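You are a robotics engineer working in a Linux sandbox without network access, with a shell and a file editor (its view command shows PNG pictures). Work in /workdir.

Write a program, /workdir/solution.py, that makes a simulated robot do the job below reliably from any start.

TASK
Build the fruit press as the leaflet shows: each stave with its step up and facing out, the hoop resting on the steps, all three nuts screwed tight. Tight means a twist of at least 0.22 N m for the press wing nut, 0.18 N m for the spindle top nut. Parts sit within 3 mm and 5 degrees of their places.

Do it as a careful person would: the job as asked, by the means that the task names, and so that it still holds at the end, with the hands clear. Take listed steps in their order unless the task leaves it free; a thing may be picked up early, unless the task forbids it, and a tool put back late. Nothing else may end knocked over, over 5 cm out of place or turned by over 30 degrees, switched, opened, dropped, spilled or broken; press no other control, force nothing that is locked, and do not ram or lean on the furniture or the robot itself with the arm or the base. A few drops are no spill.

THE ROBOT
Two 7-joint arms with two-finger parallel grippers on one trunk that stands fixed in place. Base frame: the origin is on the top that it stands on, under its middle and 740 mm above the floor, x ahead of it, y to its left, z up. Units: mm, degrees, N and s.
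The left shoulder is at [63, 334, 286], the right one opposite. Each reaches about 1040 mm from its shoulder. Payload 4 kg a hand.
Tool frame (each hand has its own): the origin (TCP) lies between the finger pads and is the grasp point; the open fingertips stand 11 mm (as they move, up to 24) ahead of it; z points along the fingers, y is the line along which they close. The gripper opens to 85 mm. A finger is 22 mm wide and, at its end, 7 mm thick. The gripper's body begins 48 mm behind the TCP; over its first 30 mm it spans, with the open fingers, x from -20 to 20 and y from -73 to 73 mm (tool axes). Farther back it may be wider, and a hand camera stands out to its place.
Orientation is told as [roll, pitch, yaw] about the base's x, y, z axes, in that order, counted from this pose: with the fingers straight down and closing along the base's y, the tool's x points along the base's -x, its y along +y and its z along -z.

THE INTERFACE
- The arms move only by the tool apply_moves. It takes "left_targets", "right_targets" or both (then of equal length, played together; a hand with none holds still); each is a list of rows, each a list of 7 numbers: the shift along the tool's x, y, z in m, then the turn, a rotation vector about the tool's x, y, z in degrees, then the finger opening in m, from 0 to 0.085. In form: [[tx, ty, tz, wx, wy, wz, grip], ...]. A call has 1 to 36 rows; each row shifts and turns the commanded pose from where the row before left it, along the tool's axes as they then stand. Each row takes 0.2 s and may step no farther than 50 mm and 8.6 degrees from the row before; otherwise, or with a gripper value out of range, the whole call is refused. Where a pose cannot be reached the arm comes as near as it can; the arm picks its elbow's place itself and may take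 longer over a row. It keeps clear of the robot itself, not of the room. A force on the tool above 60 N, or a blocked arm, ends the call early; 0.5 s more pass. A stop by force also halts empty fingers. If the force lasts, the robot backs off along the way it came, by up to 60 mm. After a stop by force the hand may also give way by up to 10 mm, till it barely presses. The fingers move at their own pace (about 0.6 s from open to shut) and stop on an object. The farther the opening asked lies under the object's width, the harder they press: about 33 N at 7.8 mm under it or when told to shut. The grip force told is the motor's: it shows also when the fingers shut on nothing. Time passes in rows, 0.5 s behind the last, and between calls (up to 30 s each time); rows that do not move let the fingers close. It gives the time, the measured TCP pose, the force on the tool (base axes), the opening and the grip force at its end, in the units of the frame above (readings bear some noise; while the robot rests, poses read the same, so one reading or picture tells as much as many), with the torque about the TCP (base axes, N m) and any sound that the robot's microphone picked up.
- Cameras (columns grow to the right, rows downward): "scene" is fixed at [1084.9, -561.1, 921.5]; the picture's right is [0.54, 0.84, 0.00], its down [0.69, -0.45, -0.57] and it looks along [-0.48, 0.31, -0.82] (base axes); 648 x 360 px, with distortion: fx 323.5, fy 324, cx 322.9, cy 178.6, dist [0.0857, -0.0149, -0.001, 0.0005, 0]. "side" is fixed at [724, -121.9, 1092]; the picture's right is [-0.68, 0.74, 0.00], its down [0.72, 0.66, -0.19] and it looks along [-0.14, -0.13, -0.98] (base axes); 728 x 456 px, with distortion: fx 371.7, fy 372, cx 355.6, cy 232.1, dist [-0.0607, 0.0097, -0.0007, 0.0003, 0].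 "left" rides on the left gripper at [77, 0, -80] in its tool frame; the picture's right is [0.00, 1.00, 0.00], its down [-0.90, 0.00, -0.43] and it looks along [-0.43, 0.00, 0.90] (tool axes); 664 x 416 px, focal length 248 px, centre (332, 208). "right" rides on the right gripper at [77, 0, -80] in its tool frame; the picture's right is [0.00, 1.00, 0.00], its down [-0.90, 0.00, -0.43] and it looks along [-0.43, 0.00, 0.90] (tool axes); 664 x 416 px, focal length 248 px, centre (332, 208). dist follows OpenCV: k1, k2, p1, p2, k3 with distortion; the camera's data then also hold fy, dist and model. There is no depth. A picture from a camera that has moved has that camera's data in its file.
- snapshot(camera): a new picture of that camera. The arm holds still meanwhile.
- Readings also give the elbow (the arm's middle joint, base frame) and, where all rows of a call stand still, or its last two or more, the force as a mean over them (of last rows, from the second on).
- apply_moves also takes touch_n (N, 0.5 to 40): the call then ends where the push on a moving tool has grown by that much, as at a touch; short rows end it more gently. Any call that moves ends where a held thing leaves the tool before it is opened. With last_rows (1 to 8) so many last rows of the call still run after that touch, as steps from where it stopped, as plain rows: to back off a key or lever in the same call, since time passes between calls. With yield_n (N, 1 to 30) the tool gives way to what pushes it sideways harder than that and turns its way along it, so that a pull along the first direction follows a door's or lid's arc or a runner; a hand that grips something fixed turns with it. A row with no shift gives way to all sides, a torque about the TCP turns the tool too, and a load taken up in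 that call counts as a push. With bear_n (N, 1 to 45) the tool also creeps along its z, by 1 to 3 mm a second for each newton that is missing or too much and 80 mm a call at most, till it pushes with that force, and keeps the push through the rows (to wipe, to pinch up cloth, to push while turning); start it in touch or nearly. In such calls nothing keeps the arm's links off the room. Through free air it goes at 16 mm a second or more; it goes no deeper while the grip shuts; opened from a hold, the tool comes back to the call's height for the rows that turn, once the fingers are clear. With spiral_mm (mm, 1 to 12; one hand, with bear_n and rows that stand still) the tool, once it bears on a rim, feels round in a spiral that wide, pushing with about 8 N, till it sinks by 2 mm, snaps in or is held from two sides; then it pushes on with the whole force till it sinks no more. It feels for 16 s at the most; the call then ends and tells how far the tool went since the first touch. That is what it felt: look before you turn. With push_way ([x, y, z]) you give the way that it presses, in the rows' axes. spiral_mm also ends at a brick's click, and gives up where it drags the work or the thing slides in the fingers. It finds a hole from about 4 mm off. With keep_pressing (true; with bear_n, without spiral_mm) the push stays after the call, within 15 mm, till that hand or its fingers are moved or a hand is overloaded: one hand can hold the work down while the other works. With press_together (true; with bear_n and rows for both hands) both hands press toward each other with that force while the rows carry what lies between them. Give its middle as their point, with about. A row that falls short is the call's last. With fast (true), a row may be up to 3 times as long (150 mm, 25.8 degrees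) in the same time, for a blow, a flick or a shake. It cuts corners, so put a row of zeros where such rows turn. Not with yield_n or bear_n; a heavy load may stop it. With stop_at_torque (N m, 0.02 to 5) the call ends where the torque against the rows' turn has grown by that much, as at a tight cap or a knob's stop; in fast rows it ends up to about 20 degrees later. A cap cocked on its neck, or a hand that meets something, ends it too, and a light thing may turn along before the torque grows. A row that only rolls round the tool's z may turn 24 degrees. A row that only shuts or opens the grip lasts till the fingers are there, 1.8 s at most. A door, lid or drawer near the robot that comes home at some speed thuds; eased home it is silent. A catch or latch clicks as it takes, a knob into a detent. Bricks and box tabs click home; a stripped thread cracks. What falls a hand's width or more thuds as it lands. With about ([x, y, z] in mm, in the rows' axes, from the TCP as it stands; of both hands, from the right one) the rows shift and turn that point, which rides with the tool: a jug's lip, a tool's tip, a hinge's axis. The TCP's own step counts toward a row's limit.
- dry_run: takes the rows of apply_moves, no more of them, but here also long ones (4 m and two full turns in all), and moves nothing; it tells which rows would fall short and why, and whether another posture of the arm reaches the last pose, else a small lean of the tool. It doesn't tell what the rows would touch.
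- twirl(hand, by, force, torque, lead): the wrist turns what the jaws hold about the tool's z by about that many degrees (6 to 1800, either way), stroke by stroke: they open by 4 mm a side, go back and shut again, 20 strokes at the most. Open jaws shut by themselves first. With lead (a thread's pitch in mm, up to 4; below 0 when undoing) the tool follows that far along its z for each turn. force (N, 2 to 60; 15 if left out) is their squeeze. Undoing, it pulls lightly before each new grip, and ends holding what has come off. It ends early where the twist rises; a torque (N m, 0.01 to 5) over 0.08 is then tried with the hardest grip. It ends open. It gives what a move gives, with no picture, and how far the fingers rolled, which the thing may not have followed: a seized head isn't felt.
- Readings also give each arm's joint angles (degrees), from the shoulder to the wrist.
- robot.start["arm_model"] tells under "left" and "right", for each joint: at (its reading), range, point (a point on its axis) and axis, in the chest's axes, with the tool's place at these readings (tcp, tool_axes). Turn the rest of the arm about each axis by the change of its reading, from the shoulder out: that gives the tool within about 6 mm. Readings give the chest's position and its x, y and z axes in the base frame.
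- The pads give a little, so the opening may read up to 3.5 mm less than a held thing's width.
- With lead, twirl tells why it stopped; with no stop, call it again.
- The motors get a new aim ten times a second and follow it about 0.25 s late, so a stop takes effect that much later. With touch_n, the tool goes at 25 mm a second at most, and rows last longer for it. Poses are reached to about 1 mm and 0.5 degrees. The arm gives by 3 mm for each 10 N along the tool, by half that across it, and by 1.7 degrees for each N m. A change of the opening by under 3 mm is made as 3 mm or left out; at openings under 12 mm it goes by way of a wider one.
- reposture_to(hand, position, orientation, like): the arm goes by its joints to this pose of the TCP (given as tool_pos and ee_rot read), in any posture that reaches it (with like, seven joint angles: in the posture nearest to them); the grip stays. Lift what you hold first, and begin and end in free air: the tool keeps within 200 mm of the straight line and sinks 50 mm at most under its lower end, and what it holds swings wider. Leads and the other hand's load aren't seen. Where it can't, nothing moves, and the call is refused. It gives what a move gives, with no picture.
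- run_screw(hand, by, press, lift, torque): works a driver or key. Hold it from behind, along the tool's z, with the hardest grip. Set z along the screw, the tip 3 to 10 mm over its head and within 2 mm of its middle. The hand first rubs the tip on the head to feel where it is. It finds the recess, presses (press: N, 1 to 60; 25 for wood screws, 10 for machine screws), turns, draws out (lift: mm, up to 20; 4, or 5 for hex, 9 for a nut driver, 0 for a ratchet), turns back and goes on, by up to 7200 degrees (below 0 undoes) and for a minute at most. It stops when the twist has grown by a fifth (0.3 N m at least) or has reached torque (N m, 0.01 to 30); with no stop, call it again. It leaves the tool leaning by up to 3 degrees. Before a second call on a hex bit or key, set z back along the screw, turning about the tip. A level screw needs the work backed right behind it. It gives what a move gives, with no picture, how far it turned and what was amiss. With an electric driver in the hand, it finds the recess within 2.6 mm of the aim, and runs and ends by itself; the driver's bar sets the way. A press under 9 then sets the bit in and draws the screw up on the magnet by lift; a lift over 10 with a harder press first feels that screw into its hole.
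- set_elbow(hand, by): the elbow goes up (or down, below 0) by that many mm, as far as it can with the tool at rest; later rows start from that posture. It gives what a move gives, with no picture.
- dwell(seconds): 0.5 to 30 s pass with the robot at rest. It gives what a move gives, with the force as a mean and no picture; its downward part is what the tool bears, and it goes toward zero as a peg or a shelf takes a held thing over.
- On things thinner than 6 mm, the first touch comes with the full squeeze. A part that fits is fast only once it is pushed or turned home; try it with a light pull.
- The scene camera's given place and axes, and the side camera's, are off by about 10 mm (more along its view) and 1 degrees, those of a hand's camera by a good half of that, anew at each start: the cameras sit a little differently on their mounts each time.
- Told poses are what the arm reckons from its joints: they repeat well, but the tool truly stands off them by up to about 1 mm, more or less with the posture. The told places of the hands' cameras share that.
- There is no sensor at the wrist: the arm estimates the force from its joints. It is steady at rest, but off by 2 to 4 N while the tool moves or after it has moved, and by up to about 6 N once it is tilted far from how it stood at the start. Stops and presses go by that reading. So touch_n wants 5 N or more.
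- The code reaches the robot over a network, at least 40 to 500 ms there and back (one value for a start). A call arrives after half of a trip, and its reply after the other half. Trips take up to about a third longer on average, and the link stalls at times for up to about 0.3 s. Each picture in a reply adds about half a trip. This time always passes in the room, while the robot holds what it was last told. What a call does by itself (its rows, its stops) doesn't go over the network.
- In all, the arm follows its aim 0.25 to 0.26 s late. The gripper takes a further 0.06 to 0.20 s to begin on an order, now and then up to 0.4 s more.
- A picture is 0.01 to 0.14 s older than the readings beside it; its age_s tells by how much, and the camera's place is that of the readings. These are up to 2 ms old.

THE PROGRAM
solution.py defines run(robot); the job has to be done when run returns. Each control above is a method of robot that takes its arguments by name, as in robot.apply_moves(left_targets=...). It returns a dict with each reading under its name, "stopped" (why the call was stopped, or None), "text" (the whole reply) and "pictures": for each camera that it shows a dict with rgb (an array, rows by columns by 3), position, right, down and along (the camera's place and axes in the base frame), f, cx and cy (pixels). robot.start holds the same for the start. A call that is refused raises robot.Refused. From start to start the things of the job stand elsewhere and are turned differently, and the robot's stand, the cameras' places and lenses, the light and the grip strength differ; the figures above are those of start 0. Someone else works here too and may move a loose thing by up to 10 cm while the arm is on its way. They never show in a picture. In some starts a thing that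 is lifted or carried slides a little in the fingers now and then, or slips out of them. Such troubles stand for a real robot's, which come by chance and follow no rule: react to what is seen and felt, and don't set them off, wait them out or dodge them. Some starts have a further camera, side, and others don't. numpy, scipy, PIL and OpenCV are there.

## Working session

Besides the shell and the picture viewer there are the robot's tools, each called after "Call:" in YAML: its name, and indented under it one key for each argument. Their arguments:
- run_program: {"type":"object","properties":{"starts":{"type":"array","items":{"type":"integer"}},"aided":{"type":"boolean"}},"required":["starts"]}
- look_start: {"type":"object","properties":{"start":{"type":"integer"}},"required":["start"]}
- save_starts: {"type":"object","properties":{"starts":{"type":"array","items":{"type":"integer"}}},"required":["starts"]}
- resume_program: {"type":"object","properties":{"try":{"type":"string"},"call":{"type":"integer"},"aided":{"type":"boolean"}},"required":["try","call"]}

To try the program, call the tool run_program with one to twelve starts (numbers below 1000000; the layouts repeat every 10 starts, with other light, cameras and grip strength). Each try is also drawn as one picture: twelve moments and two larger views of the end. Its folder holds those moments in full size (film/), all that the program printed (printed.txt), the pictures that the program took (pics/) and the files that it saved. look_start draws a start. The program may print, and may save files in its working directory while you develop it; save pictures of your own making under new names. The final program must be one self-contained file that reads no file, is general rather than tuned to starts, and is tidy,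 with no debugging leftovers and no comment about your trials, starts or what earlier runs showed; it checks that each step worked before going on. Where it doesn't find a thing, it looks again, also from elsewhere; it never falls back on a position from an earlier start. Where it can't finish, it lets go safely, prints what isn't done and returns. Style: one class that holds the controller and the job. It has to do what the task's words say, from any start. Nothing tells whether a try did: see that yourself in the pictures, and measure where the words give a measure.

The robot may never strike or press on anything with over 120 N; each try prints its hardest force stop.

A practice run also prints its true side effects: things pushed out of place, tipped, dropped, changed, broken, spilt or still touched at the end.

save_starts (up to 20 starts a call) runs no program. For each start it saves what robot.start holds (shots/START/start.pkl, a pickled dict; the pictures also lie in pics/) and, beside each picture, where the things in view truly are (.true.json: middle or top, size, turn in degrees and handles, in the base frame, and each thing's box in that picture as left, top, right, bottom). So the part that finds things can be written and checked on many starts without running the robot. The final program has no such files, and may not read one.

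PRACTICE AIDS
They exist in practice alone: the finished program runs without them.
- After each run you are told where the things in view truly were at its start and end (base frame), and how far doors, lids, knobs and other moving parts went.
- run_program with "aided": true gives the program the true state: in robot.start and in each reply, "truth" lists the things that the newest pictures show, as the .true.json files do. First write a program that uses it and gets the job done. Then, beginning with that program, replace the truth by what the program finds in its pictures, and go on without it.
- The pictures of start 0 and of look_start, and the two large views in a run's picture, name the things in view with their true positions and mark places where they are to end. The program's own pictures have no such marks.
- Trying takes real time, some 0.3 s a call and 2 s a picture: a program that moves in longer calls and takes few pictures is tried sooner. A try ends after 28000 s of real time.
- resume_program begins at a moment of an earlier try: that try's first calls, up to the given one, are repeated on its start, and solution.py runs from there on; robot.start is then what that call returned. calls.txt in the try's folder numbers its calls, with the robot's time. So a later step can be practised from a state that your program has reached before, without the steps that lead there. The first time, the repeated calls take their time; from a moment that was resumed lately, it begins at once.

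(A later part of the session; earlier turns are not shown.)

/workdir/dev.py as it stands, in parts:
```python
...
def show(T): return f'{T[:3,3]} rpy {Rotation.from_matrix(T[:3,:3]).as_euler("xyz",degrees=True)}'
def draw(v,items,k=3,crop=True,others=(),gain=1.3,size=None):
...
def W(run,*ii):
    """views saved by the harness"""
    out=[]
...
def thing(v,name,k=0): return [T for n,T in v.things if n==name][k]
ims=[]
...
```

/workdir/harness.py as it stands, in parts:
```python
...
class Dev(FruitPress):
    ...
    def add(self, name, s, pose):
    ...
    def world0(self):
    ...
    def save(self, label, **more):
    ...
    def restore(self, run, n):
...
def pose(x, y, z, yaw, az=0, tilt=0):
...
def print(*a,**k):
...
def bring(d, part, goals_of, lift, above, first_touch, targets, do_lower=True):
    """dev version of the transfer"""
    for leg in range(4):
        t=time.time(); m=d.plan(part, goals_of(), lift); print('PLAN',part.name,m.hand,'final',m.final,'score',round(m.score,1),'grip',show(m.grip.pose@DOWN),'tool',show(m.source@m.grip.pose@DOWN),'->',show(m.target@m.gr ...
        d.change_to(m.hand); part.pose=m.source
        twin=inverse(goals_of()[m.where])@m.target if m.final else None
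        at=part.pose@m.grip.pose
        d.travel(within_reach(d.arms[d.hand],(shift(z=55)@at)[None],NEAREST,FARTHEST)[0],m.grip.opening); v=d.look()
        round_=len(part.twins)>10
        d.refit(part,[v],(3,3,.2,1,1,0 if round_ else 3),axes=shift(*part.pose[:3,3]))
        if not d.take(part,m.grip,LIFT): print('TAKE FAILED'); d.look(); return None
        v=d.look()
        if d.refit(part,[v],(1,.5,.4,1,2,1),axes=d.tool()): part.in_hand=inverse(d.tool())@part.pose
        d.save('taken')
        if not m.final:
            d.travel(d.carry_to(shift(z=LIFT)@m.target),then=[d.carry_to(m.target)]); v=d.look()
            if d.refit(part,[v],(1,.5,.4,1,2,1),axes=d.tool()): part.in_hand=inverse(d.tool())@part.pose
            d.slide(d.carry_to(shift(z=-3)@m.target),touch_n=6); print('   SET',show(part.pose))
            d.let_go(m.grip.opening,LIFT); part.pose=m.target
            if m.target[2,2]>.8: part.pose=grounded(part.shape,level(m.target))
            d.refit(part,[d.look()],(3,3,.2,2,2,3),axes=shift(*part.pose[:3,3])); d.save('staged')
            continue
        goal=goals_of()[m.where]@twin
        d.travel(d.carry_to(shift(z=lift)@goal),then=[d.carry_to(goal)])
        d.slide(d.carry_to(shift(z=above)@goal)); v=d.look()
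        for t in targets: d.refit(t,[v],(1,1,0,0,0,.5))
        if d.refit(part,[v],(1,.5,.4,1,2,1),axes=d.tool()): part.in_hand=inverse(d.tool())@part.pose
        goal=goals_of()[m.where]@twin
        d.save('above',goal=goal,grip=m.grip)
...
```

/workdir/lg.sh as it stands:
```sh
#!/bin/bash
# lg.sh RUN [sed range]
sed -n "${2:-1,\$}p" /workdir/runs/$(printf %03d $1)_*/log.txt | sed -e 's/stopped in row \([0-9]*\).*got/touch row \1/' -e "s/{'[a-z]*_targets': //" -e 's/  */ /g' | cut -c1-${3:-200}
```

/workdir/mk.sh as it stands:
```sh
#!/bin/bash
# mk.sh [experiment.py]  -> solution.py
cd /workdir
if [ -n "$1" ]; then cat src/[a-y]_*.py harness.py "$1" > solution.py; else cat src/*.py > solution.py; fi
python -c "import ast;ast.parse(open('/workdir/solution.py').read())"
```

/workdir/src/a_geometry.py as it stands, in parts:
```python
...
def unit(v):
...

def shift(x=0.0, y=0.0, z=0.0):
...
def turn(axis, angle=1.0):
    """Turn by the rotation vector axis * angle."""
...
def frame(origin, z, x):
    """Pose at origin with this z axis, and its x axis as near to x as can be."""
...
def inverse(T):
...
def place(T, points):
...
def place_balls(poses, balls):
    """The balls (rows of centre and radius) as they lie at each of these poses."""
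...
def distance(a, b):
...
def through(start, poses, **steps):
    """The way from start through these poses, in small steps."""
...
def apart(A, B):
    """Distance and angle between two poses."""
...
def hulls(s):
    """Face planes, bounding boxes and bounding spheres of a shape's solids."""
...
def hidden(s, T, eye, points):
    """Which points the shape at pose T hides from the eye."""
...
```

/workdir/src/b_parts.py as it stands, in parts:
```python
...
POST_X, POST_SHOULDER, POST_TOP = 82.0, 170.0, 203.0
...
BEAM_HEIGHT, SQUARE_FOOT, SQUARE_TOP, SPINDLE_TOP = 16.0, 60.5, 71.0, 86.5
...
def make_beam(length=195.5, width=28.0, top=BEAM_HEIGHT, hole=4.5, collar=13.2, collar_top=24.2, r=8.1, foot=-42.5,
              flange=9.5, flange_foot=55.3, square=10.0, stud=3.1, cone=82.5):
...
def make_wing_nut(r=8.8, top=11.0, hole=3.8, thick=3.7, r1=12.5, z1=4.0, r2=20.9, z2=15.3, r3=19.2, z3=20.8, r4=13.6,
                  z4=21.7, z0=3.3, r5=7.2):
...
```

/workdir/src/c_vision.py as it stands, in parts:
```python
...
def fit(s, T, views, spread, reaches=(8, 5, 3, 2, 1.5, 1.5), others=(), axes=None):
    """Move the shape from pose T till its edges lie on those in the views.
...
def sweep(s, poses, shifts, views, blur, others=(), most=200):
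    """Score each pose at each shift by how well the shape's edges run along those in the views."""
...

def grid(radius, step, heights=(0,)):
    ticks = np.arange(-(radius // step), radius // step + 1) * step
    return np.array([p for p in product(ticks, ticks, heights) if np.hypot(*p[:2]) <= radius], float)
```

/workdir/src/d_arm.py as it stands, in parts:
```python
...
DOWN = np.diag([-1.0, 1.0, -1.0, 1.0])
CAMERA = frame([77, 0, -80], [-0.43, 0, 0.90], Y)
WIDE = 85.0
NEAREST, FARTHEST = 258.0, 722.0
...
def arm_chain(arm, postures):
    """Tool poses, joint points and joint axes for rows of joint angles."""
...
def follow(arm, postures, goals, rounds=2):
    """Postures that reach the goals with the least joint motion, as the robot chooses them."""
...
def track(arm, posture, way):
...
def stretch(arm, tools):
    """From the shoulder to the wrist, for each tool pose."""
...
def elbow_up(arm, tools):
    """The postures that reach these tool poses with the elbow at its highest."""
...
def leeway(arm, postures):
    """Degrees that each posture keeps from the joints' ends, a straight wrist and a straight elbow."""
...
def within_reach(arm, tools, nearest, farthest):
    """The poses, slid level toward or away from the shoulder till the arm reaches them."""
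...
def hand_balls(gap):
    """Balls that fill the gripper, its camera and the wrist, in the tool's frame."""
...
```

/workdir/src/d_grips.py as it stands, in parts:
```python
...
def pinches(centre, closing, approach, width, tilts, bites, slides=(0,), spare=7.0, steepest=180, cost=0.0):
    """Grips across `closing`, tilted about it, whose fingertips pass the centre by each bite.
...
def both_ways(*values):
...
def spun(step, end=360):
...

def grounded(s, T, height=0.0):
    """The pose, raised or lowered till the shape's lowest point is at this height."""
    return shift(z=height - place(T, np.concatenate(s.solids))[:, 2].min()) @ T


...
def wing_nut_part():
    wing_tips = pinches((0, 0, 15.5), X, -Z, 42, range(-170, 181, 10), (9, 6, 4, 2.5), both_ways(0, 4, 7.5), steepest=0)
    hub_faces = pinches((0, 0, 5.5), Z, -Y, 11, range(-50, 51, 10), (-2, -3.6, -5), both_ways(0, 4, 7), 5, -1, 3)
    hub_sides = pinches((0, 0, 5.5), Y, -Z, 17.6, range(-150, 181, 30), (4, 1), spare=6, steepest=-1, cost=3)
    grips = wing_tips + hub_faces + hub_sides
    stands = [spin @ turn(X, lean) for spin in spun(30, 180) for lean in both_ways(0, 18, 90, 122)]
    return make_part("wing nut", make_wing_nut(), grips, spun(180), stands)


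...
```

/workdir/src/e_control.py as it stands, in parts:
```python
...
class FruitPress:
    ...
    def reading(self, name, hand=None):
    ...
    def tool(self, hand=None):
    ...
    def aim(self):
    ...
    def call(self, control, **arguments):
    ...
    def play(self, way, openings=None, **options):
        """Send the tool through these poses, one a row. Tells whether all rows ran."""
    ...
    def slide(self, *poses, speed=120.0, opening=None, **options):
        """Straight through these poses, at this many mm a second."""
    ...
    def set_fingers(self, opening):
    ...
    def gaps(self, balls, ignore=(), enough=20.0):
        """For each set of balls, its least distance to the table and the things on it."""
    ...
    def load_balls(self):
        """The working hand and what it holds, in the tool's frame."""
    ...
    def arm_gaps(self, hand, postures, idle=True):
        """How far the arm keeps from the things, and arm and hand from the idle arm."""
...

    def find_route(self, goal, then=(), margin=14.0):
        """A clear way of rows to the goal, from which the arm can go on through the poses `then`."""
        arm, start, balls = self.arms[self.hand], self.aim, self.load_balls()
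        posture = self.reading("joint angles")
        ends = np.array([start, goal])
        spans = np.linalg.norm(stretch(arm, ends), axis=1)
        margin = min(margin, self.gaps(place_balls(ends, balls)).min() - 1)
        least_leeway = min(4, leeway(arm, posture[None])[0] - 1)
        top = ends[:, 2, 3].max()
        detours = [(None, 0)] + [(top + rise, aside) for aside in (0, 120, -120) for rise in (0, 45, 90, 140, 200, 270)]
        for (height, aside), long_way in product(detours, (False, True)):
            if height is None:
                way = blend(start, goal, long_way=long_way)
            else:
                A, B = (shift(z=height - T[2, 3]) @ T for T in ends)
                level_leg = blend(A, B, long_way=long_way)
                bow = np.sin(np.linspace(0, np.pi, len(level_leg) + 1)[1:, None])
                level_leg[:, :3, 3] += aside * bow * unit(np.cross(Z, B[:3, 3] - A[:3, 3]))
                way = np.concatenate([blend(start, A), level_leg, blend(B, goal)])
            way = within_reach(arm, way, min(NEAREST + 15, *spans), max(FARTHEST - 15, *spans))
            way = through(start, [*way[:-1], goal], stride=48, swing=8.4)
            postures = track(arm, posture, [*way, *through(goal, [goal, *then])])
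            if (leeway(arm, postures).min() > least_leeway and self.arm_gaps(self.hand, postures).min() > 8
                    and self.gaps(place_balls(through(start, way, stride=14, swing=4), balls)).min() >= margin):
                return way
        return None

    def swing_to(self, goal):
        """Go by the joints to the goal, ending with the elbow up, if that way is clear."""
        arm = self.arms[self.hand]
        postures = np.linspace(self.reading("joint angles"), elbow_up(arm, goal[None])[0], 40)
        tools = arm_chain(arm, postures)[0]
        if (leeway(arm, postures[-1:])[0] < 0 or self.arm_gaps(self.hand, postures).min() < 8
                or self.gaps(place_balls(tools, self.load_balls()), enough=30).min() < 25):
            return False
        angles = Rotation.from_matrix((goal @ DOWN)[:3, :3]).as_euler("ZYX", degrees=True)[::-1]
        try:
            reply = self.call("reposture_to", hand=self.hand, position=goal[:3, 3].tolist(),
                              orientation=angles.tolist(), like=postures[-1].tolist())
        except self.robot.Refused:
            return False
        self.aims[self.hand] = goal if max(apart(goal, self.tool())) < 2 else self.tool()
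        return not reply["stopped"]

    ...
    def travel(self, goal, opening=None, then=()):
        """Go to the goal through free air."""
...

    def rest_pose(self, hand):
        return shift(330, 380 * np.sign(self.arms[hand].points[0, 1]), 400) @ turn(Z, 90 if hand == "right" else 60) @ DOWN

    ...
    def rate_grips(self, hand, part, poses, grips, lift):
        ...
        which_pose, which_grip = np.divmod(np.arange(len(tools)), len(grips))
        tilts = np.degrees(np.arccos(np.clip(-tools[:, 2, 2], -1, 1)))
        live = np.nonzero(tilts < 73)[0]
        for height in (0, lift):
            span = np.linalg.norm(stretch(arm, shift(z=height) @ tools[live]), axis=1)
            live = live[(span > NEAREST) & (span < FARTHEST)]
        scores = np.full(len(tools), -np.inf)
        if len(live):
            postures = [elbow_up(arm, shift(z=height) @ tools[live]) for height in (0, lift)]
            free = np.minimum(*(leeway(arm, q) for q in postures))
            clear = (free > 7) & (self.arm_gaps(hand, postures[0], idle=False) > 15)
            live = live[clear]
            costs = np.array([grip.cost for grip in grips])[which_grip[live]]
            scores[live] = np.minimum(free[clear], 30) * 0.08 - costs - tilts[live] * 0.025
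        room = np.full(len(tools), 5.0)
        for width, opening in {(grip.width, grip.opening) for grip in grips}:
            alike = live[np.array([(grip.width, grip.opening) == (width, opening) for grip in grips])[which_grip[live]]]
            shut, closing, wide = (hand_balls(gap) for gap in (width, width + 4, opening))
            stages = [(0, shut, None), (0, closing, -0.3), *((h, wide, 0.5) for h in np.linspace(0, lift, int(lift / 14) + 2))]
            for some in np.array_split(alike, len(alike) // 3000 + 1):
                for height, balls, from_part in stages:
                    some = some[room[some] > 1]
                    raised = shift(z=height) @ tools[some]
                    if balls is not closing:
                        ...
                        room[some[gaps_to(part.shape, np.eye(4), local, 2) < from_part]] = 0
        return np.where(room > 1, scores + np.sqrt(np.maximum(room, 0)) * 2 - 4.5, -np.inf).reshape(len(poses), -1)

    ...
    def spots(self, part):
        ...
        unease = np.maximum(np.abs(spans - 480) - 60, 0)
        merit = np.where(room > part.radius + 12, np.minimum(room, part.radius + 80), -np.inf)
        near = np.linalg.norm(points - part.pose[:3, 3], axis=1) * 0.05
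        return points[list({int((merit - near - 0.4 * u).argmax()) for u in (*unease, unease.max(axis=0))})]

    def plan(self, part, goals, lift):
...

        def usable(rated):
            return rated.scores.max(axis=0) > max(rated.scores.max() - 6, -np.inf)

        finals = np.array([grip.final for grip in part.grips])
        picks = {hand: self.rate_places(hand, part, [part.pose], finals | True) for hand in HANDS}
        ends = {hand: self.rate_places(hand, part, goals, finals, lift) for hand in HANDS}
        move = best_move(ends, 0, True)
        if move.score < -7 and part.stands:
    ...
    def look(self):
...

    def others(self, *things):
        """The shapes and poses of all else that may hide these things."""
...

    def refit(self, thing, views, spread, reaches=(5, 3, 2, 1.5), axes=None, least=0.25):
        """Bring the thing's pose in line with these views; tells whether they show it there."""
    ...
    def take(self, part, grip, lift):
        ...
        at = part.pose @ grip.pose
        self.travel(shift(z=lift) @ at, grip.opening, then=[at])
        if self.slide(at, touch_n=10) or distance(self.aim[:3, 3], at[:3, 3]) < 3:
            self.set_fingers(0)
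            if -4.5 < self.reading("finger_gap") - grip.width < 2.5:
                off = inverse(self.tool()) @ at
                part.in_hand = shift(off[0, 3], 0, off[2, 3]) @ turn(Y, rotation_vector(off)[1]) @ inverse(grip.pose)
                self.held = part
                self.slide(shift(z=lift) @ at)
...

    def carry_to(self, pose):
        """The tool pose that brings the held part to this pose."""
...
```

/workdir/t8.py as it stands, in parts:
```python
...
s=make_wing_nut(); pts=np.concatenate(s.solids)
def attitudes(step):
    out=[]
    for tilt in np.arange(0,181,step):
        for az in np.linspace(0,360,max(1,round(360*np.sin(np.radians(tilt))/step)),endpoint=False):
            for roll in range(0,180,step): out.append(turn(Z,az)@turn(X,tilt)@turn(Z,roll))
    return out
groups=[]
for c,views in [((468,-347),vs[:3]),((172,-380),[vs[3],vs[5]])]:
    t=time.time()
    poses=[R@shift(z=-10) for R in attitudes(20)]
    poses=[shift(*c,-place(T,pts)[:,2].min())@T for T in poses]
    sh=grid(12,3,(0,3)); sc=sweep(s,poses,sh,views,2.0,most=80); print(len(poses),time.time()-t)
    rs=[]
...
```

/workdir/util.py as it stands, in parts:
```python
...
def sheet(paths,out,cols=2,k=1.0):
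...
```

```bash
cd /workdir && ./lg.sh 13 '1,$' 175 | sed 's/ J \[[^]]*\]*//' | awk '!/^#.*(snap|apply r \[)/ || /Z/' | cut -c1-230; ls runs/013_start0/v*.png | wc -l
```

```text
PLAN wing nut right final False score -11.9 grip [0.0, -18.43, 23.0] rpy [90.0, 90.0, 0.0] tool [459.51, -339.53, 27.11] rpy [-0.36, -0.55, -48.32] -> [471.78, 13.77, 30.29] r
 fit wing nut share 0.61 n 159 moved [0.53, -0.87, -0.02] [-0.27, -0.16, 0.08] -> [475.36, -357.79, 8.88] rpy [-90.86, 0.42, 41.75]
#34 t95.5 repos r {'position': [459.50801663490813, -339.5328854255123, 82.10999693545627], 'orientation': [-0.3618246997743517, -0.5503971744203172, -48.324999604617645]} at 
#36 t98.8 apply r 2, 'touch_n': 10} at [ 460.4 -340.7 26.1] [ -0.4 -0.6 -48.3] err [ 0.4 -0.4 -0.9] F [-0.1 -0.4 2. ] T [0.09, -0.21, 0.19] gap 56.4 0.1
 fit wing nut share 0.66 n 138 moved [-0.34, -0.23, -0.3] [0.07, 0.7, -0.1] -> [473.91, -357.26, 39.79] rpy [-90.35, 0.77, 41.6]
==== taken: call 39, real 97 s
 fit wing nut share 0.32 n 137 moved [0.17, -0.35, 0.27] [-0.75, -0.07, 0.49] -> [477.91, 4.91, 33.36] rpy [-17.17, -0.5, -149.43]
#43 t116.0 apply r 2, 'touch_n': 6} at [471.7 13.6 29.5] [ 0.5 70.9 119.7] err [ 0.1 -0. 3. ] F [-0.5 -3. 0.6] T [0.15, 0.0, 0.43] gap 41.6 31.0 
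 >> ["touch row 2"]
 SET [477.03, 4.69, 2.7] rpy [-18.07, -0.24, -149.86]
 fit wing nut share 0.60 n 166 moved [-0.08, 0.91, -0.0] [-0.15, -0.37, -2.65] -> [476.91, 5.66, -0.0] rpy [0.3, 0.25, -152.65]
==== staged: call 46, real 116 s
PLAN wing nut right final True score 4.7 grip [0.0, 0.0, 28.93] rpy [0.0, 0.0, -90.0] tool [476.73, 5.74, 28.92] rpy [-0.25, 0.3, 117.35] -> [475.28, -182.11, 214.93] rpy [0.0
 fit wing nut share 0.61 n 166 moved [-0.2, -0.06, -0.02] [0.38, 0.21, 0.08] -> [476.71, 5.6, -0.02] rpy [-0.13, 0.24, -152.57]
#50 t128.1 apply r 2, 'touch_n': 10} at [476.8 5.5 28.8] [ -0.1 -0.2 117.4] err [ 0.2 0. -0.1] F [ 0. -0.4 0.9] T [0.19, 0.03, 0.18] gap 55.9 0.0
 fit wing nut share 0.56 n 127 moved [0.86, -0.24, -0.08] [-0.54, -0.57, -0.5] -> [477.37, 6.05, 29.9] rpy [0.61, 0.36, -152.99]
==== taken: call 53, real 129 s
 fit base share 0.64 n 349 moved [0.06, -0.74, 0.0] [0.0, 0.0, 0.25] -> [557.05, -175.99, 0.0] rpy [0.0, 0.0, 5.05]
 fit wing nut share 0.67 n 128 moved [0.21, -0.97, 0.15] [-0.49, -0.23, -0.06] -> [475.5, -182.94, 215.35] rpy [-0.59, -0.24, 4.75]
==== above: call 56, real 138 s
#58 t143.8 apply r 6, 'touch_n': 6} at [ 475.5 -182.8 222.5] [ 0.1 -0.2 -84.2] err [-0.3 -0.2 7.7] F [-0.1 0.2 1.6] T [0.0, 0.07, 0.21] gap 41.6 33.1 
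 >> ["touch row 6"]
NUT AT [-0.3, -0.07, 7.74] rpy [0.11, -0.03, 0.19]
==== touch: call 59, real 143 s
#60 t150.0 apply r 12, 'bear_n': 5, 'stop_at_torque': 0.25} at [ 475.6 -181.2 221.7] [ 0.1 0.2 95.6] err [-0.2 1.4 -0.8] F [-1.9 2.9 3.6] T [-0.05, -0.24, 0.13] gap 41.6 33.1 
#65 t165.4 apply r 12, 'bear_n': 5, 'stop_at_torque': 0.25} at [ 475.7 -181.9 220.5] [ 0.1 0.2 95.7] err [-0.1 0.7 -1.2] F [0.8 1. 4.7] T [0.09, 0.03, 0.08] gap 41.6 32.7
#70 t180.2 apply r 12, 'bear_n': 5, 'stop_at_torque': 0.25} at [ 475.6 -181.8 218.4] [ 0. 0.2 95.6] err [-0.2 0.8 -2.1] F [-1.8 0.4 6. ] T [0.05, -0.16, 0.17] gap 41.6 32.4 J 
#75 t195.6 apply r 12, 'bear_n': 5, 'stop_at_torque': 0.25} at [ 475.6 -181.9 215.4] [ 0.2 0.3 95.8] err [-0.2 0.7 -3. ] F [-3.1 -2.9 6.6] T [0.1, -0.21, 0.07] gap 41.6 32.9 J
#80 t209.7 apply r 12, 'bear_n': 5, 'stop_at_torque': 0.25} at [ 475.9 -182. 212.8] [ 0.2 0.3 95.5] err [ 0.1 0.6 -2.6] F [-1.7 -0.3 5.6] T [-0.01, -0.21, 0.1] gap 41.6 33.1 J
#85 t225.1 apply r 12, 'bear_n': 5, 'stop_at_torque': 0.25} at [ 475.6 -181.5 210.3] [ 0.2 0.2 95.7] err [-0.2 1.1 -2.5] F [-2.1 1.5 4.9] T [0.15, -0.17, 0.01] gap 41.6 32.7 J
==== turned: call 88, real 244 s
PLAN wing nut right final False score -48.8 grip [7.19, 26.45, 5.5] rpy [-90.0, 0.0, -30.0] tool [172.65, -396.13, 32.76] rpy [35.94, 25.39, -20.83] -> [280.53, 15.66, 35.25] 
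 fit wing nut share 0.50 n 50 moved [-0.28, -0.35, 0.0] [-0.07, -0.05, 0.61] -> [178.09, -377.25, 13.3] rpy [121.99, 0.25, -37.29]
#92 t241.1 apply r 2, 'touch_n': 10} at [ 172.6 -396.9 33.8] [ 35.7 25.4 -20.8] err [ 0. -0.4 1. ] F [-1.2 0.5 3.4] T [-0.27, -0.39, -0.01] gap 21.3 0.1
 fit wing nut share 0.69 n 29 moved [0.87, -0.7, -0.54] [-0.94, -0.79, -0.39] -> [178.77, -378.21, 42.71] rpy [121.47, -0.77, -37.99]
==== taken: call 95, real 260 s
 fit wing nut share 0.74 n 29 moved [-0.38, -0.65, -0.11] [-0.56, 0.4, 0.3] -> [279.04, 21.91, 36.73] rpy [88.89, 0.06, -30.1]
#99 t260.4 apply r 2, 'touch_n': 6} at [282.5 14.2 34.8] [ 0.2 31.1 -30.5] err [ 2. -2.1 1.5] F [-1.6 -1.8 4.4] T [-0.02, -0.6, -0.17] gap 10.8 32.9
 >> ["touch row 2"]
 SET [278.77, 21.67, 7.26] rpy [89.23, 0.16, -30.0]
 fit wing nut share 0.43 n 75 moved [2.77, -2.16, -0.0] [-0.08, -0.11, 0.63] -> [279.82, 21.85, 8.8] rpy [89.99, -0.13, -29.37]
==== staged: call 102, real 289 s
PLAN wing nut left final False score -16.0 grip [0.0, 18.73, 22.32] rpy [0.0, 70.0, 90.0] tool [268.84, 2.43, 27.53] rpy [-0.14, -19.99, 60.68] -> [351.59, 14.56, 29.73] rpy [
#104 t299.4 apply l [13] at [269.6 2.3 84.2] [ -0.4 -19.9 60.9] err [ 0.8 -0.1 1.7] F [-1.2 -1.6 -1.5] T [0.26, -0.23, 0.05] gap 56.4 0.1
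 fit wing nut share 0.37 n 165 moved [-0.07, 1.17, -0.0] [0.11, 0.07, -1.54] -> [279.76, 23.02, 8.8] rpy [90.05, -0.02, -30.91]
#106 t301.9 apply l [1] at [268.9 2.7 59.1] [ 0.1 -19.9 59.4] err [ 0.6 -1.2 1.6] F [-1.9 -1.1 -2.6] T [0.16, -0.28, -0.03] gap 56.4 0.1
#107 t304.1 apply l 2, 'touch_n': 10} at [268.6 3.1 28.5] [ 0.1 -19.9 59.4] err [ 0.3 -0.8 1. ] F [-0.5 -1.8 -1.1] T [0.24, -0.17, 0.27] gap 56.4 0.0
#108 t306.1 apply l [1] at [268.6 2.3 29.8] [ -0.2 -19.7 59.4] err [ 0.3 -1.6 2.3] F [-3.2 -1.9 1.7] T [-0.04, -0.21, 0.02] gap 28.4 32.8
#109 t307.6 apply l [1] at [269.1 3. 28.6] [ -0.2 -20.2 59.4] err [ 0.8 -0.9 1.1] F [-1.8 -1.1 -0.6] T [0.05, -0.26, -0.09] gap 55.9 0.1
#110 t308.9 apply l [2] at [268.4 2.7 59.1] [ -0.3 -20.1 59.4] err [ 0.1 -1.2 1.6] F [-2.2 -0.6 -2.4] T [-0.02, -0.37, -0.2] gap 55.9 0.0
TAKE FAILED
20
```

```bash
cd /workdir && cat > t9.py <<'E'
from dev import *
s=make_wing_nut()
for i in range(6,14):
    v=W(13,i)[0]; base=thing(v,'base'); G=base@shift(-82,0,186); 
    best=None
    for z in (0,2,4,6,8):
        r=fit(s,G@shift(z=z),[v],(.5,.5,2,1,1,3),(3,2,1.5),[(make_beam(),base@shift(z=170))]); 
        if best is None or r.share>best.share: best=r
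    print(i,round(best.share,2),show(inverse(G)@best.pose),v.state['right_tool_pos'],v.state['right_finger_gap']); 
    if i in (6,7,9,12,13): ims.append(draw(v,[(s,best.pose)],5,size=330))
for i in (17,18,19):
    v=W(13,i)[0]; ims.append(draw(v,[(s,thing(v,'wing nut',1))],5,size=330))
sheet(ims,'v/a.png',4)
E
python t9.py
```

```text
6 0.13 [-0.05 -0.16  9.51] rpy [ 0.01 -0.06  0.12] [475.8, -182.1, 244.1] 41.6
7 0.61 [ 0.1  -0.1   7.38] rpy [0.29 0.07 0.57] [475.5, -182.8, 222.5] 41.6
8 0.6 [0.27 0.1  6.97] rpy [0.3  0.23 0.27] [475.6, -182.8, 220.8] 56.4
9 0.58 [0.22 0.28 6.65] rpy [0.37 0.25 0.27] [475.6, -182.5, 219.2] 56.4
10 0.54 [0.41 0.37 6.04] rpy [0.19 0.25 0.36] [475.5, -182.3, 215.8] 55.9
11 0.56 [0.22 0.25 5.16] rpy [0.29 0.15 0.96] [476.0, -181.9, 213.1] 55.9
12 0.53 [0.36 0.45 4.7 ] rpy [0.14 0.28 0.85] [475.9, -182.8, 211.1] 55.9
13 0.44 [0.76 0.47 6.02] rpy [-0.09  0.62  1.68] [475.7, -182.6, 248.8] 55.9
```

View /workdir/v/a.png

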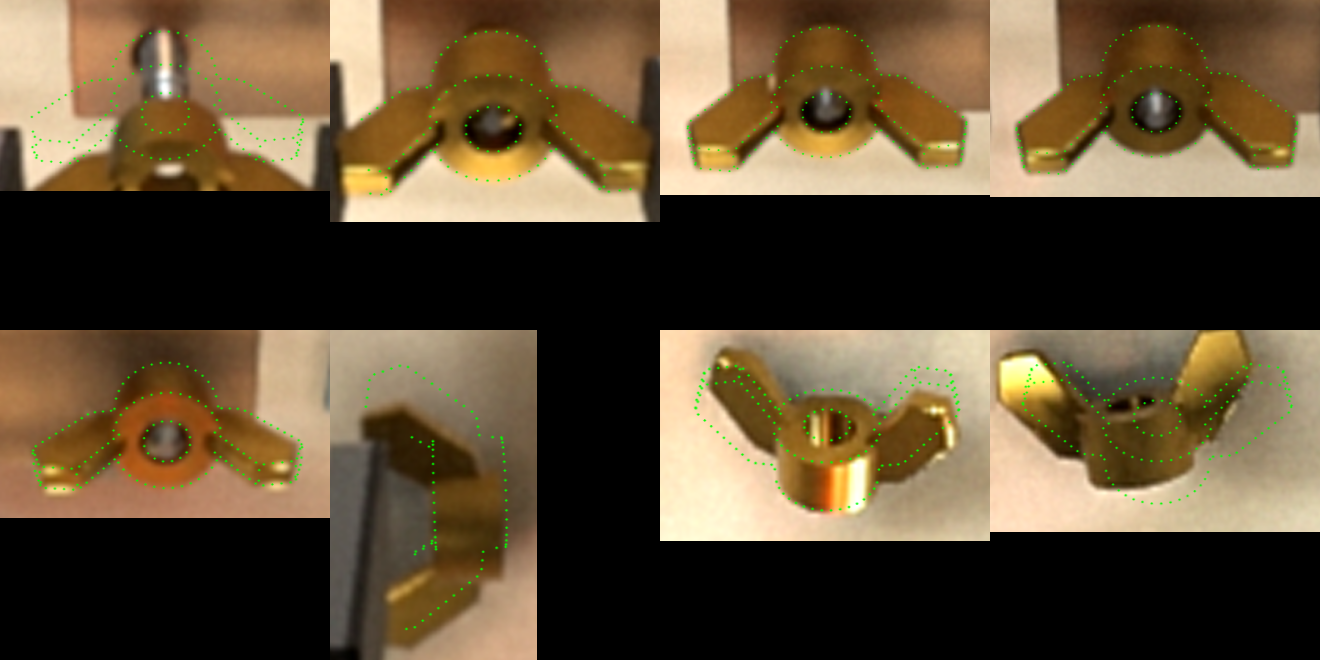

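```bash
cd /workdir
python - <<'E'
p='src/d_grips.py'; s=open(p).read()
s=s.replace("""    grips = wing_tips + hub_faces + hub_sides
""","""    askew = [grip for a in both_ways(10, 19) for grip in pinches(
        (0, 0, 15.5), heading(a), -Z, 42 * heading(a)[0] + 1, both_ways(70, 80, 90, 100),
        np.add(21 * abs(heading(a)[1]), (2, 1, 0)), both_ways(0, 4), steepest=-1, cost=1)]
    grips = wing_tips + askew + hub_faces + hub_sides
""")
s=s.replace('''def grounded(''','''def attitudes(step):
    """Turns that point z every way, with half a turn of rolls for each."""
    return [turn(Z, heading) @ turn(X, lean) @ roll for lean in range(0, 181, step)
            for heading in np.linspace(0, 360, max(1, round(360 * np.sin(np.radians(lean)) / step)), endpoint=False)
            for roll in spun(step, 180)]


def lowest(s, T):
    return place(T, np.concatenate(s.solids))[:, 2].min()


def grounded(''').replace("shift(z=height - place(T, np.concatenate(s.solids))[:, 2].min()) @ T","shift(z=height - lowest(s, T)) @ T")
open(p,'w').write(s)
p='src/c_vision.py'; s=open(p).read()
s=s.replace('''def grid(radius''','''def search(s, poses, shifts, views, blur, spread, others=(), keep=6):
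    """Fits from the best of these poses and shifts, the best first."""
    scores = sweep(s, poses, shifts, views, blur, others, most=100)
    middle = shift(*(hulls(s).low + hulls(s).high) / 2)
    results = []
    for i in np.argsort(-scores.max(axis=1))[:keep]:
        T = shift(*shifts[scores[i].argmax()]) @ poses[i]
        results.append(fit(s, T, views, spread, (2.5 * blur, 1.7 * blur, 3, 2, 1.5), others, shift(*(T @ middle)[:3, 3])))
    return sorted(results, key=lambda result: -result.share)


def grid(radius''')
open(p,'w').write(s)
p='src/e_control.py'; s=open(p).read()
s=s.replace('''    def others(self''','''    def peek(self, point, reach, views=(), ignore=()):
        """Look at the point from this far, and from another side than these views did."""
        arm = self.arms[self.hand]
        sides = np.array([turn(heading(a), slant)[:3, 2] for a in range(0, 360, 30) for slant in (8, 22, 36, 50)])
        eyes = point + reach * sides
        for s, T in self.others(*ignore):
            eyes = eyes[[not hidden(s, T, eye, point[None])[0] for eye in eyes]] if len(eyes) > 8 else eyes
        cameras = np.array([frame(eye, point - eye, heading(a)) for eye in eyes for a in range(0, 360, 30)])
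        tools = cameras @ turn(X, -6) @ inverse(CAMERA)
        spans = np.linalg.norm(stretch(arm, tools), axis=1)
        tools = tools[(tools[:, 2, 2] < -0.45) & (spans > NEAREST + 10) & (spans < FARTHEST)]
        if len(tools):
            postures = elbow_up(arm, tools)
            sides = unit((tools @ CAMERA)[:, :3, 3] - point)
            merit = 40 * sides[:, 2] - 0.06 * np.abs(postures - self.reading("joint angles")).sum(axis=1)
            for view in views:
                merit -= 60 * np.maximum(0.6 - np.linalg.norm(sides - unit(view.pose[:3, 3] - point), axis=1), 0)
            clear = ((leeway(arm, postures) > 12) & (self.arm_gaps(self.hand, postures) > 20)
                     & (self.gaps(place_balls(tools, hand_balls(WIDE)), enough=30) > 25))
            for i in sorted(np.nonzero(clear)[0], key=lambda i: -merit[i])[:3]:
                try:
                    self.travel(tools[i], WIDE)
                    return self.look()
                except RuntimeError:
                    continue
        if reach > 500:
            raise RuntimeError("found no place to look from")
        return self.peek(point, reach * 1.3, views, ignore)

    def others(self''')
old=s[s.index("        self.travel(shift(z=lift) @ at, grip.opening, then=[at])"):s.index("            self.set_fingers(0)")]
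new='''        self.travel(shift(z=lift) @ at, grip.opening, then=[at])
        shut, wide = (np.min(balls[:, 2] - balls[:, 3]) - lowest(part.shape, part.pose)
                      for gap in (grip.width, grip.opening) for balls in place_balls(at[None], hand_balls(gap)))
        if shut < 2.5 and not self.slide(shift(z=3) @ at, shift(z=-wide - 2) @ at, speed=40, touch_n=6):
            at = shift(z=np.clip(self.tool()[2, 3] + wide - at[2, 3], -2, 2)) @ at
        if self.slide(at, touch_n=10) or distance(self.aim[:3, 3], at[:3, 3]) < 3:
'''
s=s.replace(old,new)
s=s.replace("some = some[room[some] > 1]","some = some[room[some] > 0.3]").replace("np.where(room > 1, scores","np.where(room > 0.3, scores")
s=s.replace('''        def usable(rated):
            return rated.scores.max(axis=0) > max(rated.scores.max() - 6, -np.inf)
''','''        def usable(rated):
            scores = rated.scores.max(axis=0)
            ways = np.array([(grip.width, *grip.pose[:3, 2], *grip.pose[:3, 0]) for grip in part.grips]).round(2)
            kinds = np.unique(ways, axis=0, return_inverse=True)[1]
            return np.array([score > -np.inf and (scores[kinds == kind] > score).sum() < 2
                             for score, kind in zip(scores, kinds)])
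''')
open(p,'w').write(s)
p='harness.py'; s=open(p).read()
s=s.replace("d.refit(part,[d.look()],(3,3,.2,2,2,3),axes=shift(*part.pose[:3,3])); d.save('staged')","""if part.name=='wing nut' and type(d.robot).__name__!='Fake':
                c=place(part.pose,(0,0,10)); vs=[d.peek(c,150,ignore=[part])]; vs.append(d.peek(c,150,vs,[part]))
                rs=search(part.shape,[grounded(part.shape,shift(*c)@R@shift(z=-10)) for R in attitudes(20)],grid(12,3),vs,2,(3,3,2,10,10,10),d.others(part))
                print([round(r.share,2) for r in rs],show(rs[0].pose),lowest(part.shape,rs[0].pose)); part.pose=grounded(part.shape,rs[0].pose)
            else: d.refit(part,[d.look()],(3,3,.2,2,2,3),axes=shift(*part.pose[:3,3]))
            d.save('staged')""")
open(p,'w').write(s)
E
cat > exp/e8.py <<'E'
def run(robot):
    d=Dev(robot); d.world0(); d.restore(12,31)
    d.beam.pose=d.base.pose@shift(z=POST_SHOULDER)
    for nut,x in zip(d.nuts,(-POST_X,POST_X)):
        r=bring(d,nut,lambda:[d.base.pose@shift(x,0,POST_SHOULDER+BEAM_HEIGHT)@T for T in spun(30,180)],45,30,17,[d.base],False)
        if not r: return
        goal,grip=r
        d.slide(d.carry_to(shift(z=21)@goal)); d.slide(d.carry_to(goal),touch_n=6,speed=20); print('NUT AT',show(inverse(goal)@nut.pose)); d.save('touch')
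        def height():
            v=d.look(); rs=[fit(nut.shape,goal@shift(z=z)@turn(Z,a),[v],(.5,.5,2,1,1,8),(3,2,1.5),d.others(nut)) for z in (0,3,6) for a in range(0,180,15)]
            r=max(rs,key=lambda r:r.share); print('   HEIGHT',round(r.share,2),show(inverse(goal)@r.pose)); return r.pose
        if x>0:
            d.held=None; top=d.aim
            def roll(a,step,**o): return d.play(np.array([d.aim@turn(Z,b) for b in np.linspace(0,a,int(np.ceil(abs(a)/step))+1)[1:]]),**o)
            if leeway(d.arms[d.hand],track(d.arms[d.hand],d.reading('joint angles'),[top@turn(Z,a) for a in range(10,181,10)])).min()<2:
                d.set_fingers(grip.opening); roll(-180,23); top=d.aim; d.set_fingers(0)
            for i in range(18):
                if i<9: ok=roll(180,23,stop_at_torque=.25)
                else:
                    for k in range(9):
                        ok=roll(20,5,stop_at_torque=.3)
                        if not ok: break
                if not ok: break
                d.play([d.aim,*[shift(z=-.625*a/180)@top@turn(Z,180)@turn(Z,0) for a in (180,)]],grip.opening); roll(-180,23); top=d.aim
                if i%3==2 or i>8: height()
                d.set_fingers(0)
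            d.call('dwell',seconds=1); d.set_fingers(grip.opening); height()
        else:
            d.held=None
            for by in (180,360,1800,900):
                d.call('twirl',hand=d.hand,by=by,force=30,lead=1.25,torque=0.3); d.aims[d.hand]=d.tool(); d.openings[d.hand]=float(d.reading('finger_gap')); height()
                if d.reading('finger_gap')<44: break
        d.slide(shift(z=40)@d.aim); nut.pose=height(); d.save('turned')
E
./mk.sh exp/e8.py && time python fake.py | grep -vE "^#|fit |HEIGHT" | cut -c1-250 | grep -E "PLAN|Error|line"
```

```text
PLAN wing nut right final False score -12.7 grip [0.0, 21.01, 18.97] rpy [0.0, -60.0, -90.0] tool [462.18, -342.51, 29.73] rpy [0.42, 30.55, 131.89] -> [469.93, 16.98, 27.25] rpy [0.0, -42.0, -60.0] 6.0sTraceback (most recent call last):
  File "/workdir/fake.py", line 37, in <module>
    if __name__=='__main__': S.run(Fake(int(sys.argv[1]) if len(sys.argv)>1 else 0))
                             ~~~~~^^^^^^^^^^^^^^^^^^^^^^^^^^^^^^^^^^^^^^^^^^^^^^^^^^
  File "/workdir/solution.py", line 1289, in run
    r=bring(d,nut,lambda:[d.base.pose@shift(x,0,POST_SHOULDER+BEAM_HEIGHT)@T for T in spun(30,180)],45,30,17,[d.base],False)
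  File "/workdir/solution.py", line 1256, in bring
    if not d.take(part,m.grip,LIFT): print('TAKE FAILED'); d.look(); return None
           ~~~~~~^^^^^^^^^^^^^^^^^^
  File "/workdir/solution.py", line 1199, in take
    return super().take(part, grip, lift)
           ~~~~~~~~~~~~^^^^^^^^^^^^^^^^^^
  File "/workdir/solution.py", line 1125, in take
    self.travel(shift(z=lift) @ at, grip.opening, then=[at])
    ~~~~~~~~~~~^^^^^^^^^^^^^^^^^^^^^^^^^^^^^^^^^^^^^^^^^^^^^
  File "/workdir/solution.py", line 963, in travel
    raise RuntimeError("found no clear way for the hand")
RuntimeError: found no clear way for the hand

real	0m8.494s
user	0m8.335s
sys	0m0.230s
```

```bash
cd /workdir && cat > exp/t.py <<'E'
def run(robot):
    d=Dev(robot); d.world0(); d.restore(12,31); nut=d.nuts[0]
    at=shift(462.18,-342.51,29.73)@Rotation.from_euler('xyz',[0.42,30.55,131.89],degrees=True).as_matrix().__class__ if 0 else shift(462.18,-342.51,29.73)@turn(Z,131.89)@turn(Y,30.55)@turn(X,.42)@DOWN
    arm=d.arms['right']
    print(elbow_up(arm,np.array([at,shift(z=30)@at])))
    d.travel(shift(z=55)@at,56)
    q=track(arm,d.reading('joint angles'),through(d.aim,[at])); print(q,leeway(arm,q),d.arm_gaps('right',q))
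    try: d.travel(shift(z=30)@at,56,then=[at])
    except Exception as e: print(e)
    print(d.gaps(place_balls(np.array([d.aim,shift(z=30)@at]),d.load_balls())))
E
./mk.sh exp/t.py && python fake.py | cut -c1-220
```

```text
[[  19.6   40.2    0.3  131.5   97.3   28.3 -162.8]
 [  19.7   34.8    0.5  131.    86.5   28.  -150.6]]
#32 t4.5 apply r [19] at [ 462.2 -342.5   84.7] [  0.4  30.5 131.9] err [0. 0. 0.] F [0. 0. 0.] T [0.0, 0.0, 0.0] gap 56.0 0.0 J [  38   32   26  131   65   16 -129]
[[  44.5   39.    34.6  132.    74.4    7.4 -140.3]
 [  58.4   53.6   57.   132.8   73.8  -14.  -144. ]] [ -4.6 -26. ] [30. 30.]
#33 t6.6 apply r [7] at [ 462.2 -342.5  340. ] [  0.4  30.6 131.9] err [-0. -0. -0.] F [0. 0. 0.] T [0.0, 0.0, 0.0] gap 56.0 0.0 J [ 26   2   7 106  32  63 -80]
#34 t6.6 repos r {'position': [462.18, -342.51, 340.0], 'orientation': [0.4199999999999993, 30.550000000000008, 131.89]} at [ 462.2 -342.5  340. ] [  0.4  30.6 131.9] err [-0. -0.  0.] F [0. 0. 0.] T [0.0, 0.0, 0.0] gap 
found no clear way for the hand
[20.  17.7]
```

```bash
cd /workdir && python - <<'E'
p='src/e_control.py'; s=open(p).read()
a=s.index("    def swing_to("); b=s.index("    def rest_pose(")
s=s[:a]+'''    def swing_to(self, posture):
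        """Go by the joints to this posture, if that way is clear."""
        arm = self.arms[self.hand]
        postures = np.linspace(self.reading("joint angles"), posture, 40)
        tools = arm_chain(arm, postures)[0]
        if (leeway(arm, postures[-1:])[0] < 5 or self.arm_gaps(self.hand, postures).min() < 8
                or self.gaps(place_balls(tools, self.load_balls()), enough=30).min() < 25):
            return False
        goal = tools[-1]
        angles = Rotation.from_matrix((goal @ DOWN)[:3, :3]).as_euler("ZYX", degrees=True)[::-1]
        try:
            reply = self.call("reposture_to", hand=self.hand, position=goal[:3, 3].tolist(),
                              orientation=angles.tolist(), like=postures[-1].tolist())
        except self.robot.Refused:
            return False
        self.aims[self.hand] = goal if max(apart(goal, self.tool())) < 2 else self.tool()
        return not reply["stopped"]

    def travel(self, goal, opening=None, then=()):
        """Go to the goal through free air, in a posture from which the poses `then` can be reached."""
        arm = self.arms[self.hand]

        def raised(T, height):
            return within_reach(arm, (shift(z=max(0, height - T[2, 3])) @ T)[None], 300, 690)[0]

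        def swing_above_goal(height):
            last, *back = [*then[::-1], goal, raised(goal, height)]
            return self.swing_to(track(arm, elbow_up(arm, last[None])[0], through(last, back))[-1])

        if max(apart(self.aim, self.tool())) > 2:
            self.aims[self.hand] = self.tool()
        way = self.find_route(goal, then, droop=120)
        for height in (150, 250, 340, 420):
            if way is None and not any(swing_above_goal(h) for h in (180, 260, 340, 420)):
                up = self.find_route(raised(self.aim, height))
                if up is not None:
                    self.play(up)
            if way is None:
                way = self.find_route(goal, then, droop=height + 20)
        if way is None:
            raise RuntimeError("found no clear way for the hand")
        if not self.play(way, opening):
            raise RuntimeError("the hand was stopped on its way")

'''+s[b:]
s=s.replace('''    def find_route(self, goal, then=(), margin=14.0):
        """A clear way of rows to the goal, from which the arm can go on through the poses `then`."""''','''    def find_route(self, goal, then=(), droop=np.inf, margin=14.0):
        """A clear way of rows to the goal and on through `then`, that leaves the elbow within droop of its top."""''')
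s=s.replace('''            if (leeway(arm, postures).min() > least_leeway and self.arm_gaps(self.hand, postures).min() > 8
''','''            elbows = arm_chain(arm, np.array([postures[-1], best]))[1][:, 3]
            if (leeway(arm, postures).min() > least_leeway and distance(*elbows) < droop
                    and self.arm_gaps(self.hand, postures).min() > 8
''')
s=s.replace('''        top = ends[:, 2, 3].max()
''','''        top, best = ends[:, 2, 3].max(), elbow_up(arm, [goal, *then][-1][None])[0]
''')
s=s.replace('''            postures = [elbow_up(arm, shift(z=height) @ tools[live]) for height in (0, lift)]
''','''            postures = [elbow_up(arm, tools[live])]
            for height in np.linspace(0, lift, int(lift / 50) + 2)[1:]:
                postures.append(follow(arm, postures[-1], shift(z=height) @ tools[live]))
''').replace("free = np.minimum(*(leeway(arm, q) for q in postures))","free = np.min([leeway(arm, q) for q in postures], axis=0)")
open(p,'w').write(s)
p='harness.py'; s=open(p).read()
s=s.replace("NEAREST,FARTHEST)[0],m.grip.opening); v=d.look()","NEAREST,FARTHEST)[0],m.grip.opening,[at]); v=d.look()")
open(p,'w').write(s)
E
./mk.sh exp/e8.py && time python fake.py | cut -c1-200 | grep -E "PLAN|Error|line|repos"
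```

```text
PLAN wing nut right final False score -12.7 grip [0.0, 21.01, 18.97] rpy [0.0, -60.0, -90.0] tool [462.18, -342.51, 29.73] rpy [0.42, 30.55, 131.89] -> [469.93, 16.98, 27.25] rpy [0.0, -42.0, -60.0] 5
#32 t0 repos r {'position': [462.1862709846808, -342.511209370532, 339.9989116058191], 'orientation': [0.4189665683551675, 30.550470539569762, 131.88510374514732]} at [ 462.2 -342.5  340. ] [  0.4  30
PLAN wing nut right final True score 4.7 grip [0.0, 0.0, 28.93] rpy [0.0, 0.0, -90.0] tool [476.99, 4.75, 28.93] rpy [0.0, 0.0, -60.0] -> [475.28, -182.11, 214.93] rpy [0.0, 0.0, -85.2] 2.1s
#49 t20.5 repos r {'position': [476.9874911171314, 4.749813318430654, 179.9991111408333], 'orientation': [6.116868723077946e-06, -7.469190072789001e-06, -59.99998962238357]} at [477.    4.7 180. ] [  
PLAN wing nut right final False score -49.2 grip [7.99, 27.84, 5.5] rpy [-90.0, 0.0, -30.0] tool [172.83, -397.21, 33.93] rpy [35.94, 25.39, -20.83] -> [281.16, 15.99, 36.64] rpy [0.0, 30.0, -30.0] 1.
#64 t33.0 repos r {'position': [172.83321113480775, -397.2049620579785, 339.9930983896933], 'orientation': [35.939510371299264, 25.39256497341485, -20.830004097376943]} at [ 172.8 -397.2  340. ] [ 35.
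PLAN wing nut left final False score -15.9 grip [0.0, 18.73, 22.32] rpy [0.0, 70.0, 90.0] tool [265.83, 5.42, 27.53] rpy [0.0, -20.0, 60.0] -> [351.53, 15.3, 29.73] rpy [-0.0, 52.0, -120.0] 8.9s
PLAN wing nut right final True score -1.8 grip [0.0, 0.0, 28.93] rpy [0.0, 0.0, -90.0] tool [356.99, 24.75, 28.93] rpy [0.0, 0.0, -120.0] -> [638.7, -168.39, 214.93] rpy [0.0, 0.0, -85.2] 1.9s
real	0m32.918s
user	0m32.790s
sys	0m0.317s
```

```bash
cd /workdir && sed -i 's/np.minimum(room, part.radius + 80), -np.inf)/room, -np.inf)/; s/axis=1) \* 0.05$/axis=1) * 0.02/' src/e_control.py && ./mk.sh exp/e8.py && python fake.py | cut -c1-200 | grep -E "PLAN|Error|line"
```

```text
PLAN wing nut right final False score -12.7 grip [0.0, 21.01, 18.97] rpy [0.0, -60.0, -90.0] tool [462.18, -342.51, 29.73] rpy [0.42, 30.55, 131.89] -> [424.76, 51.81, 27.25] rpy [-0.0, -42.0, -30.0] 
PLAN wing nut right final True score 4.7 grip [0.0, 0.0, 28.93] rpy [0.0, 0.0, -90.0] tool [436.99, 44.75, 28.93] rpy [0.0, 0.0, -30.0] -> [475.28, -182.11, 214.93] rpy [0.0, 0.0, -85.2] 1.8s
PLAN wing nut right final False score -49.2 grip [7.99, 27.84, 5.5] rpy [-90.0, 0.0, -30.0] tool [172.83, -397.21, 33.93] rpy [35.94, 25.39, -20.83] -> [377.76, 54.42, 36.64] rpy [-0.0, 30.0, 120.0] 1
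PLAN wing nut right final False score -9.1 grip [0.0, -19.62, 18.96] rpy [0.0, 80.0, -90.0] tool [393.41, 54.23, 28.42] rpy [0.0, -10.0, -150.0] -> [365.9, 51.15, 26.82] rpy [0.0, 62.0, 150.0] 7.1s
PLAN wing nut right final True score 4.4 grip [0.0, 0.0, 28.93] rpy [0.0, 0.0, -90.0] tool [376.99, 44.75, 28.93] rpy [0.0, 0.0, -30.0] -> [638.7, -168.39, 214.93] rpy [0.0, 0.0, -85.2] 1.9s
```

Call:
resume_program:
  try: "012_start0"
  call: 31
  aided: true

```text
start 0: the program crashed; ended at 463 s after 95 calls; force stops 1, the hardest at 60 N; side effects: none; picture: runs/014_start0/film.png
truly, at the start (base frame, mm): fruit press base middle [559.0, -186.0, 102.0], turned 5.0 degrees; slotted foot ring middle [828.0, -163.0, 17.0], turned 3.0 degrees; oak press stave middle [161.0, -260.0, 59.0], turned 0.0 degrees; oak press stave middle [213.0, -260.0, 59.0], turned 0.0 degrees; oak press stave middle [265.0, -260.0, 59.0], turned 0.0 degrees; oak press stave middle [317.0, -260.0, 59.0], turned 0.0 degrees; oak press stave middle [369.0, -260.0, 59.0], turned 0.0 degrees; oak press stave middle [161.0, -190.0, 59.0], turned 0.0 degrees; oak press stave middle [213.0, -190.0, 59.0], turned 0.0 degrees; oak press stave middle [265.0, -190.0, 59.0], turned 0.0 degrees; oak press stave middle [317.0, -190.0, 59.0], turned 0.0 degrees; oak press stave middle [369.0, -190.0, 59.0], turned 0.0 degrees; press basket hoop middle [776.0, -316.0, 21.0], turned 3.0 degrees; pressing plunger middle [931.0, -268.0, 54.0], turned 3.0 degrees; press beam with spindle middle [265.0, -118.0, 75.0], turned 0.0 degrees; press turning bar middle [265.0, -335.0, 24.0], turned 0.0 degrees
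truly, at the end (base frame, mm): fruit press base middle [558.0, -186.0, 102.0], turned 5.0 degrees; slotted foot ring middle [828.0, -163.0, 17.0], turned 3.0 degrees; oak press stave middle [161.0, -260.0, 59.0], turned 0.0 degrees; oak press stave middle [213.0, -260.0, 59.0], turned 0.0 degrees; oak press stave middle [265.0, -260.0, 59.0], turned 0.0 degrees; oak press stave middle [317.0, -260.0, 59.0], turned 0.0 degrees; oak press stave middle [369.0, -260.0, 59.0], turned 0.0 degrees; oak press stave middle [161.0, -190.0, 59.0], turned 0.0 degrees; oak press stave middle [213.0, -190.0, 59.0], turned 0.0 degrees; oak press stave middle [265.0, -190.0, 59.0], turned 0.0 degrees; oak press stave middle [317.0, -190.0, 59.0], turned 0.0 degrees; oak press stave middle [369.0, -190.0, 59.0], turned 0.0 degrees; press basket hoop middle [776.0, -316.0, 21.0], turned 3.0 degrees; pressing plunger middle [931.0, -268.0, 54.0], turned 3.0 degrees; press beam with spindle middle [557.0, -175.0, 192.0], turned -175.0 degrees; press turning bar middle [265.0, -335.0, 24.0], turned 0.0 degrees
Traceback (most recent call last):
  File "solution.py", line 1296, in run
    r=bring(d,nut,lambda:[d.base.pose@shift(x,0,POST_SHOULDER+BEAM_HEIGHT)@T for T in spun(30,180)],45,30,17,[d.base],False)
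  File "solution.py", line 1256, in bring
    t=time.time(); m=d.plan(part, goals_of(), lift); print('PLAN',part.name,m.hand,'final',m.final,'score',round(m.score,1),'grip',show(m.grip.pose@DOWN),'tool',show(m.source@m.grip.pose@DOWN),'->',show(m.target@m.grip.pose@DOWN),f'{time.time()-t:.1f}s')
                     ~~~~~~^^^^^^^^^^^^^^^^^^^^^^^^
  File "solution.py", line 1072, in plan
    raise RuntimeError(f"no grip brings the {part.name} to its place")
RuntimeError: no grip brings the wing nut to its place
```

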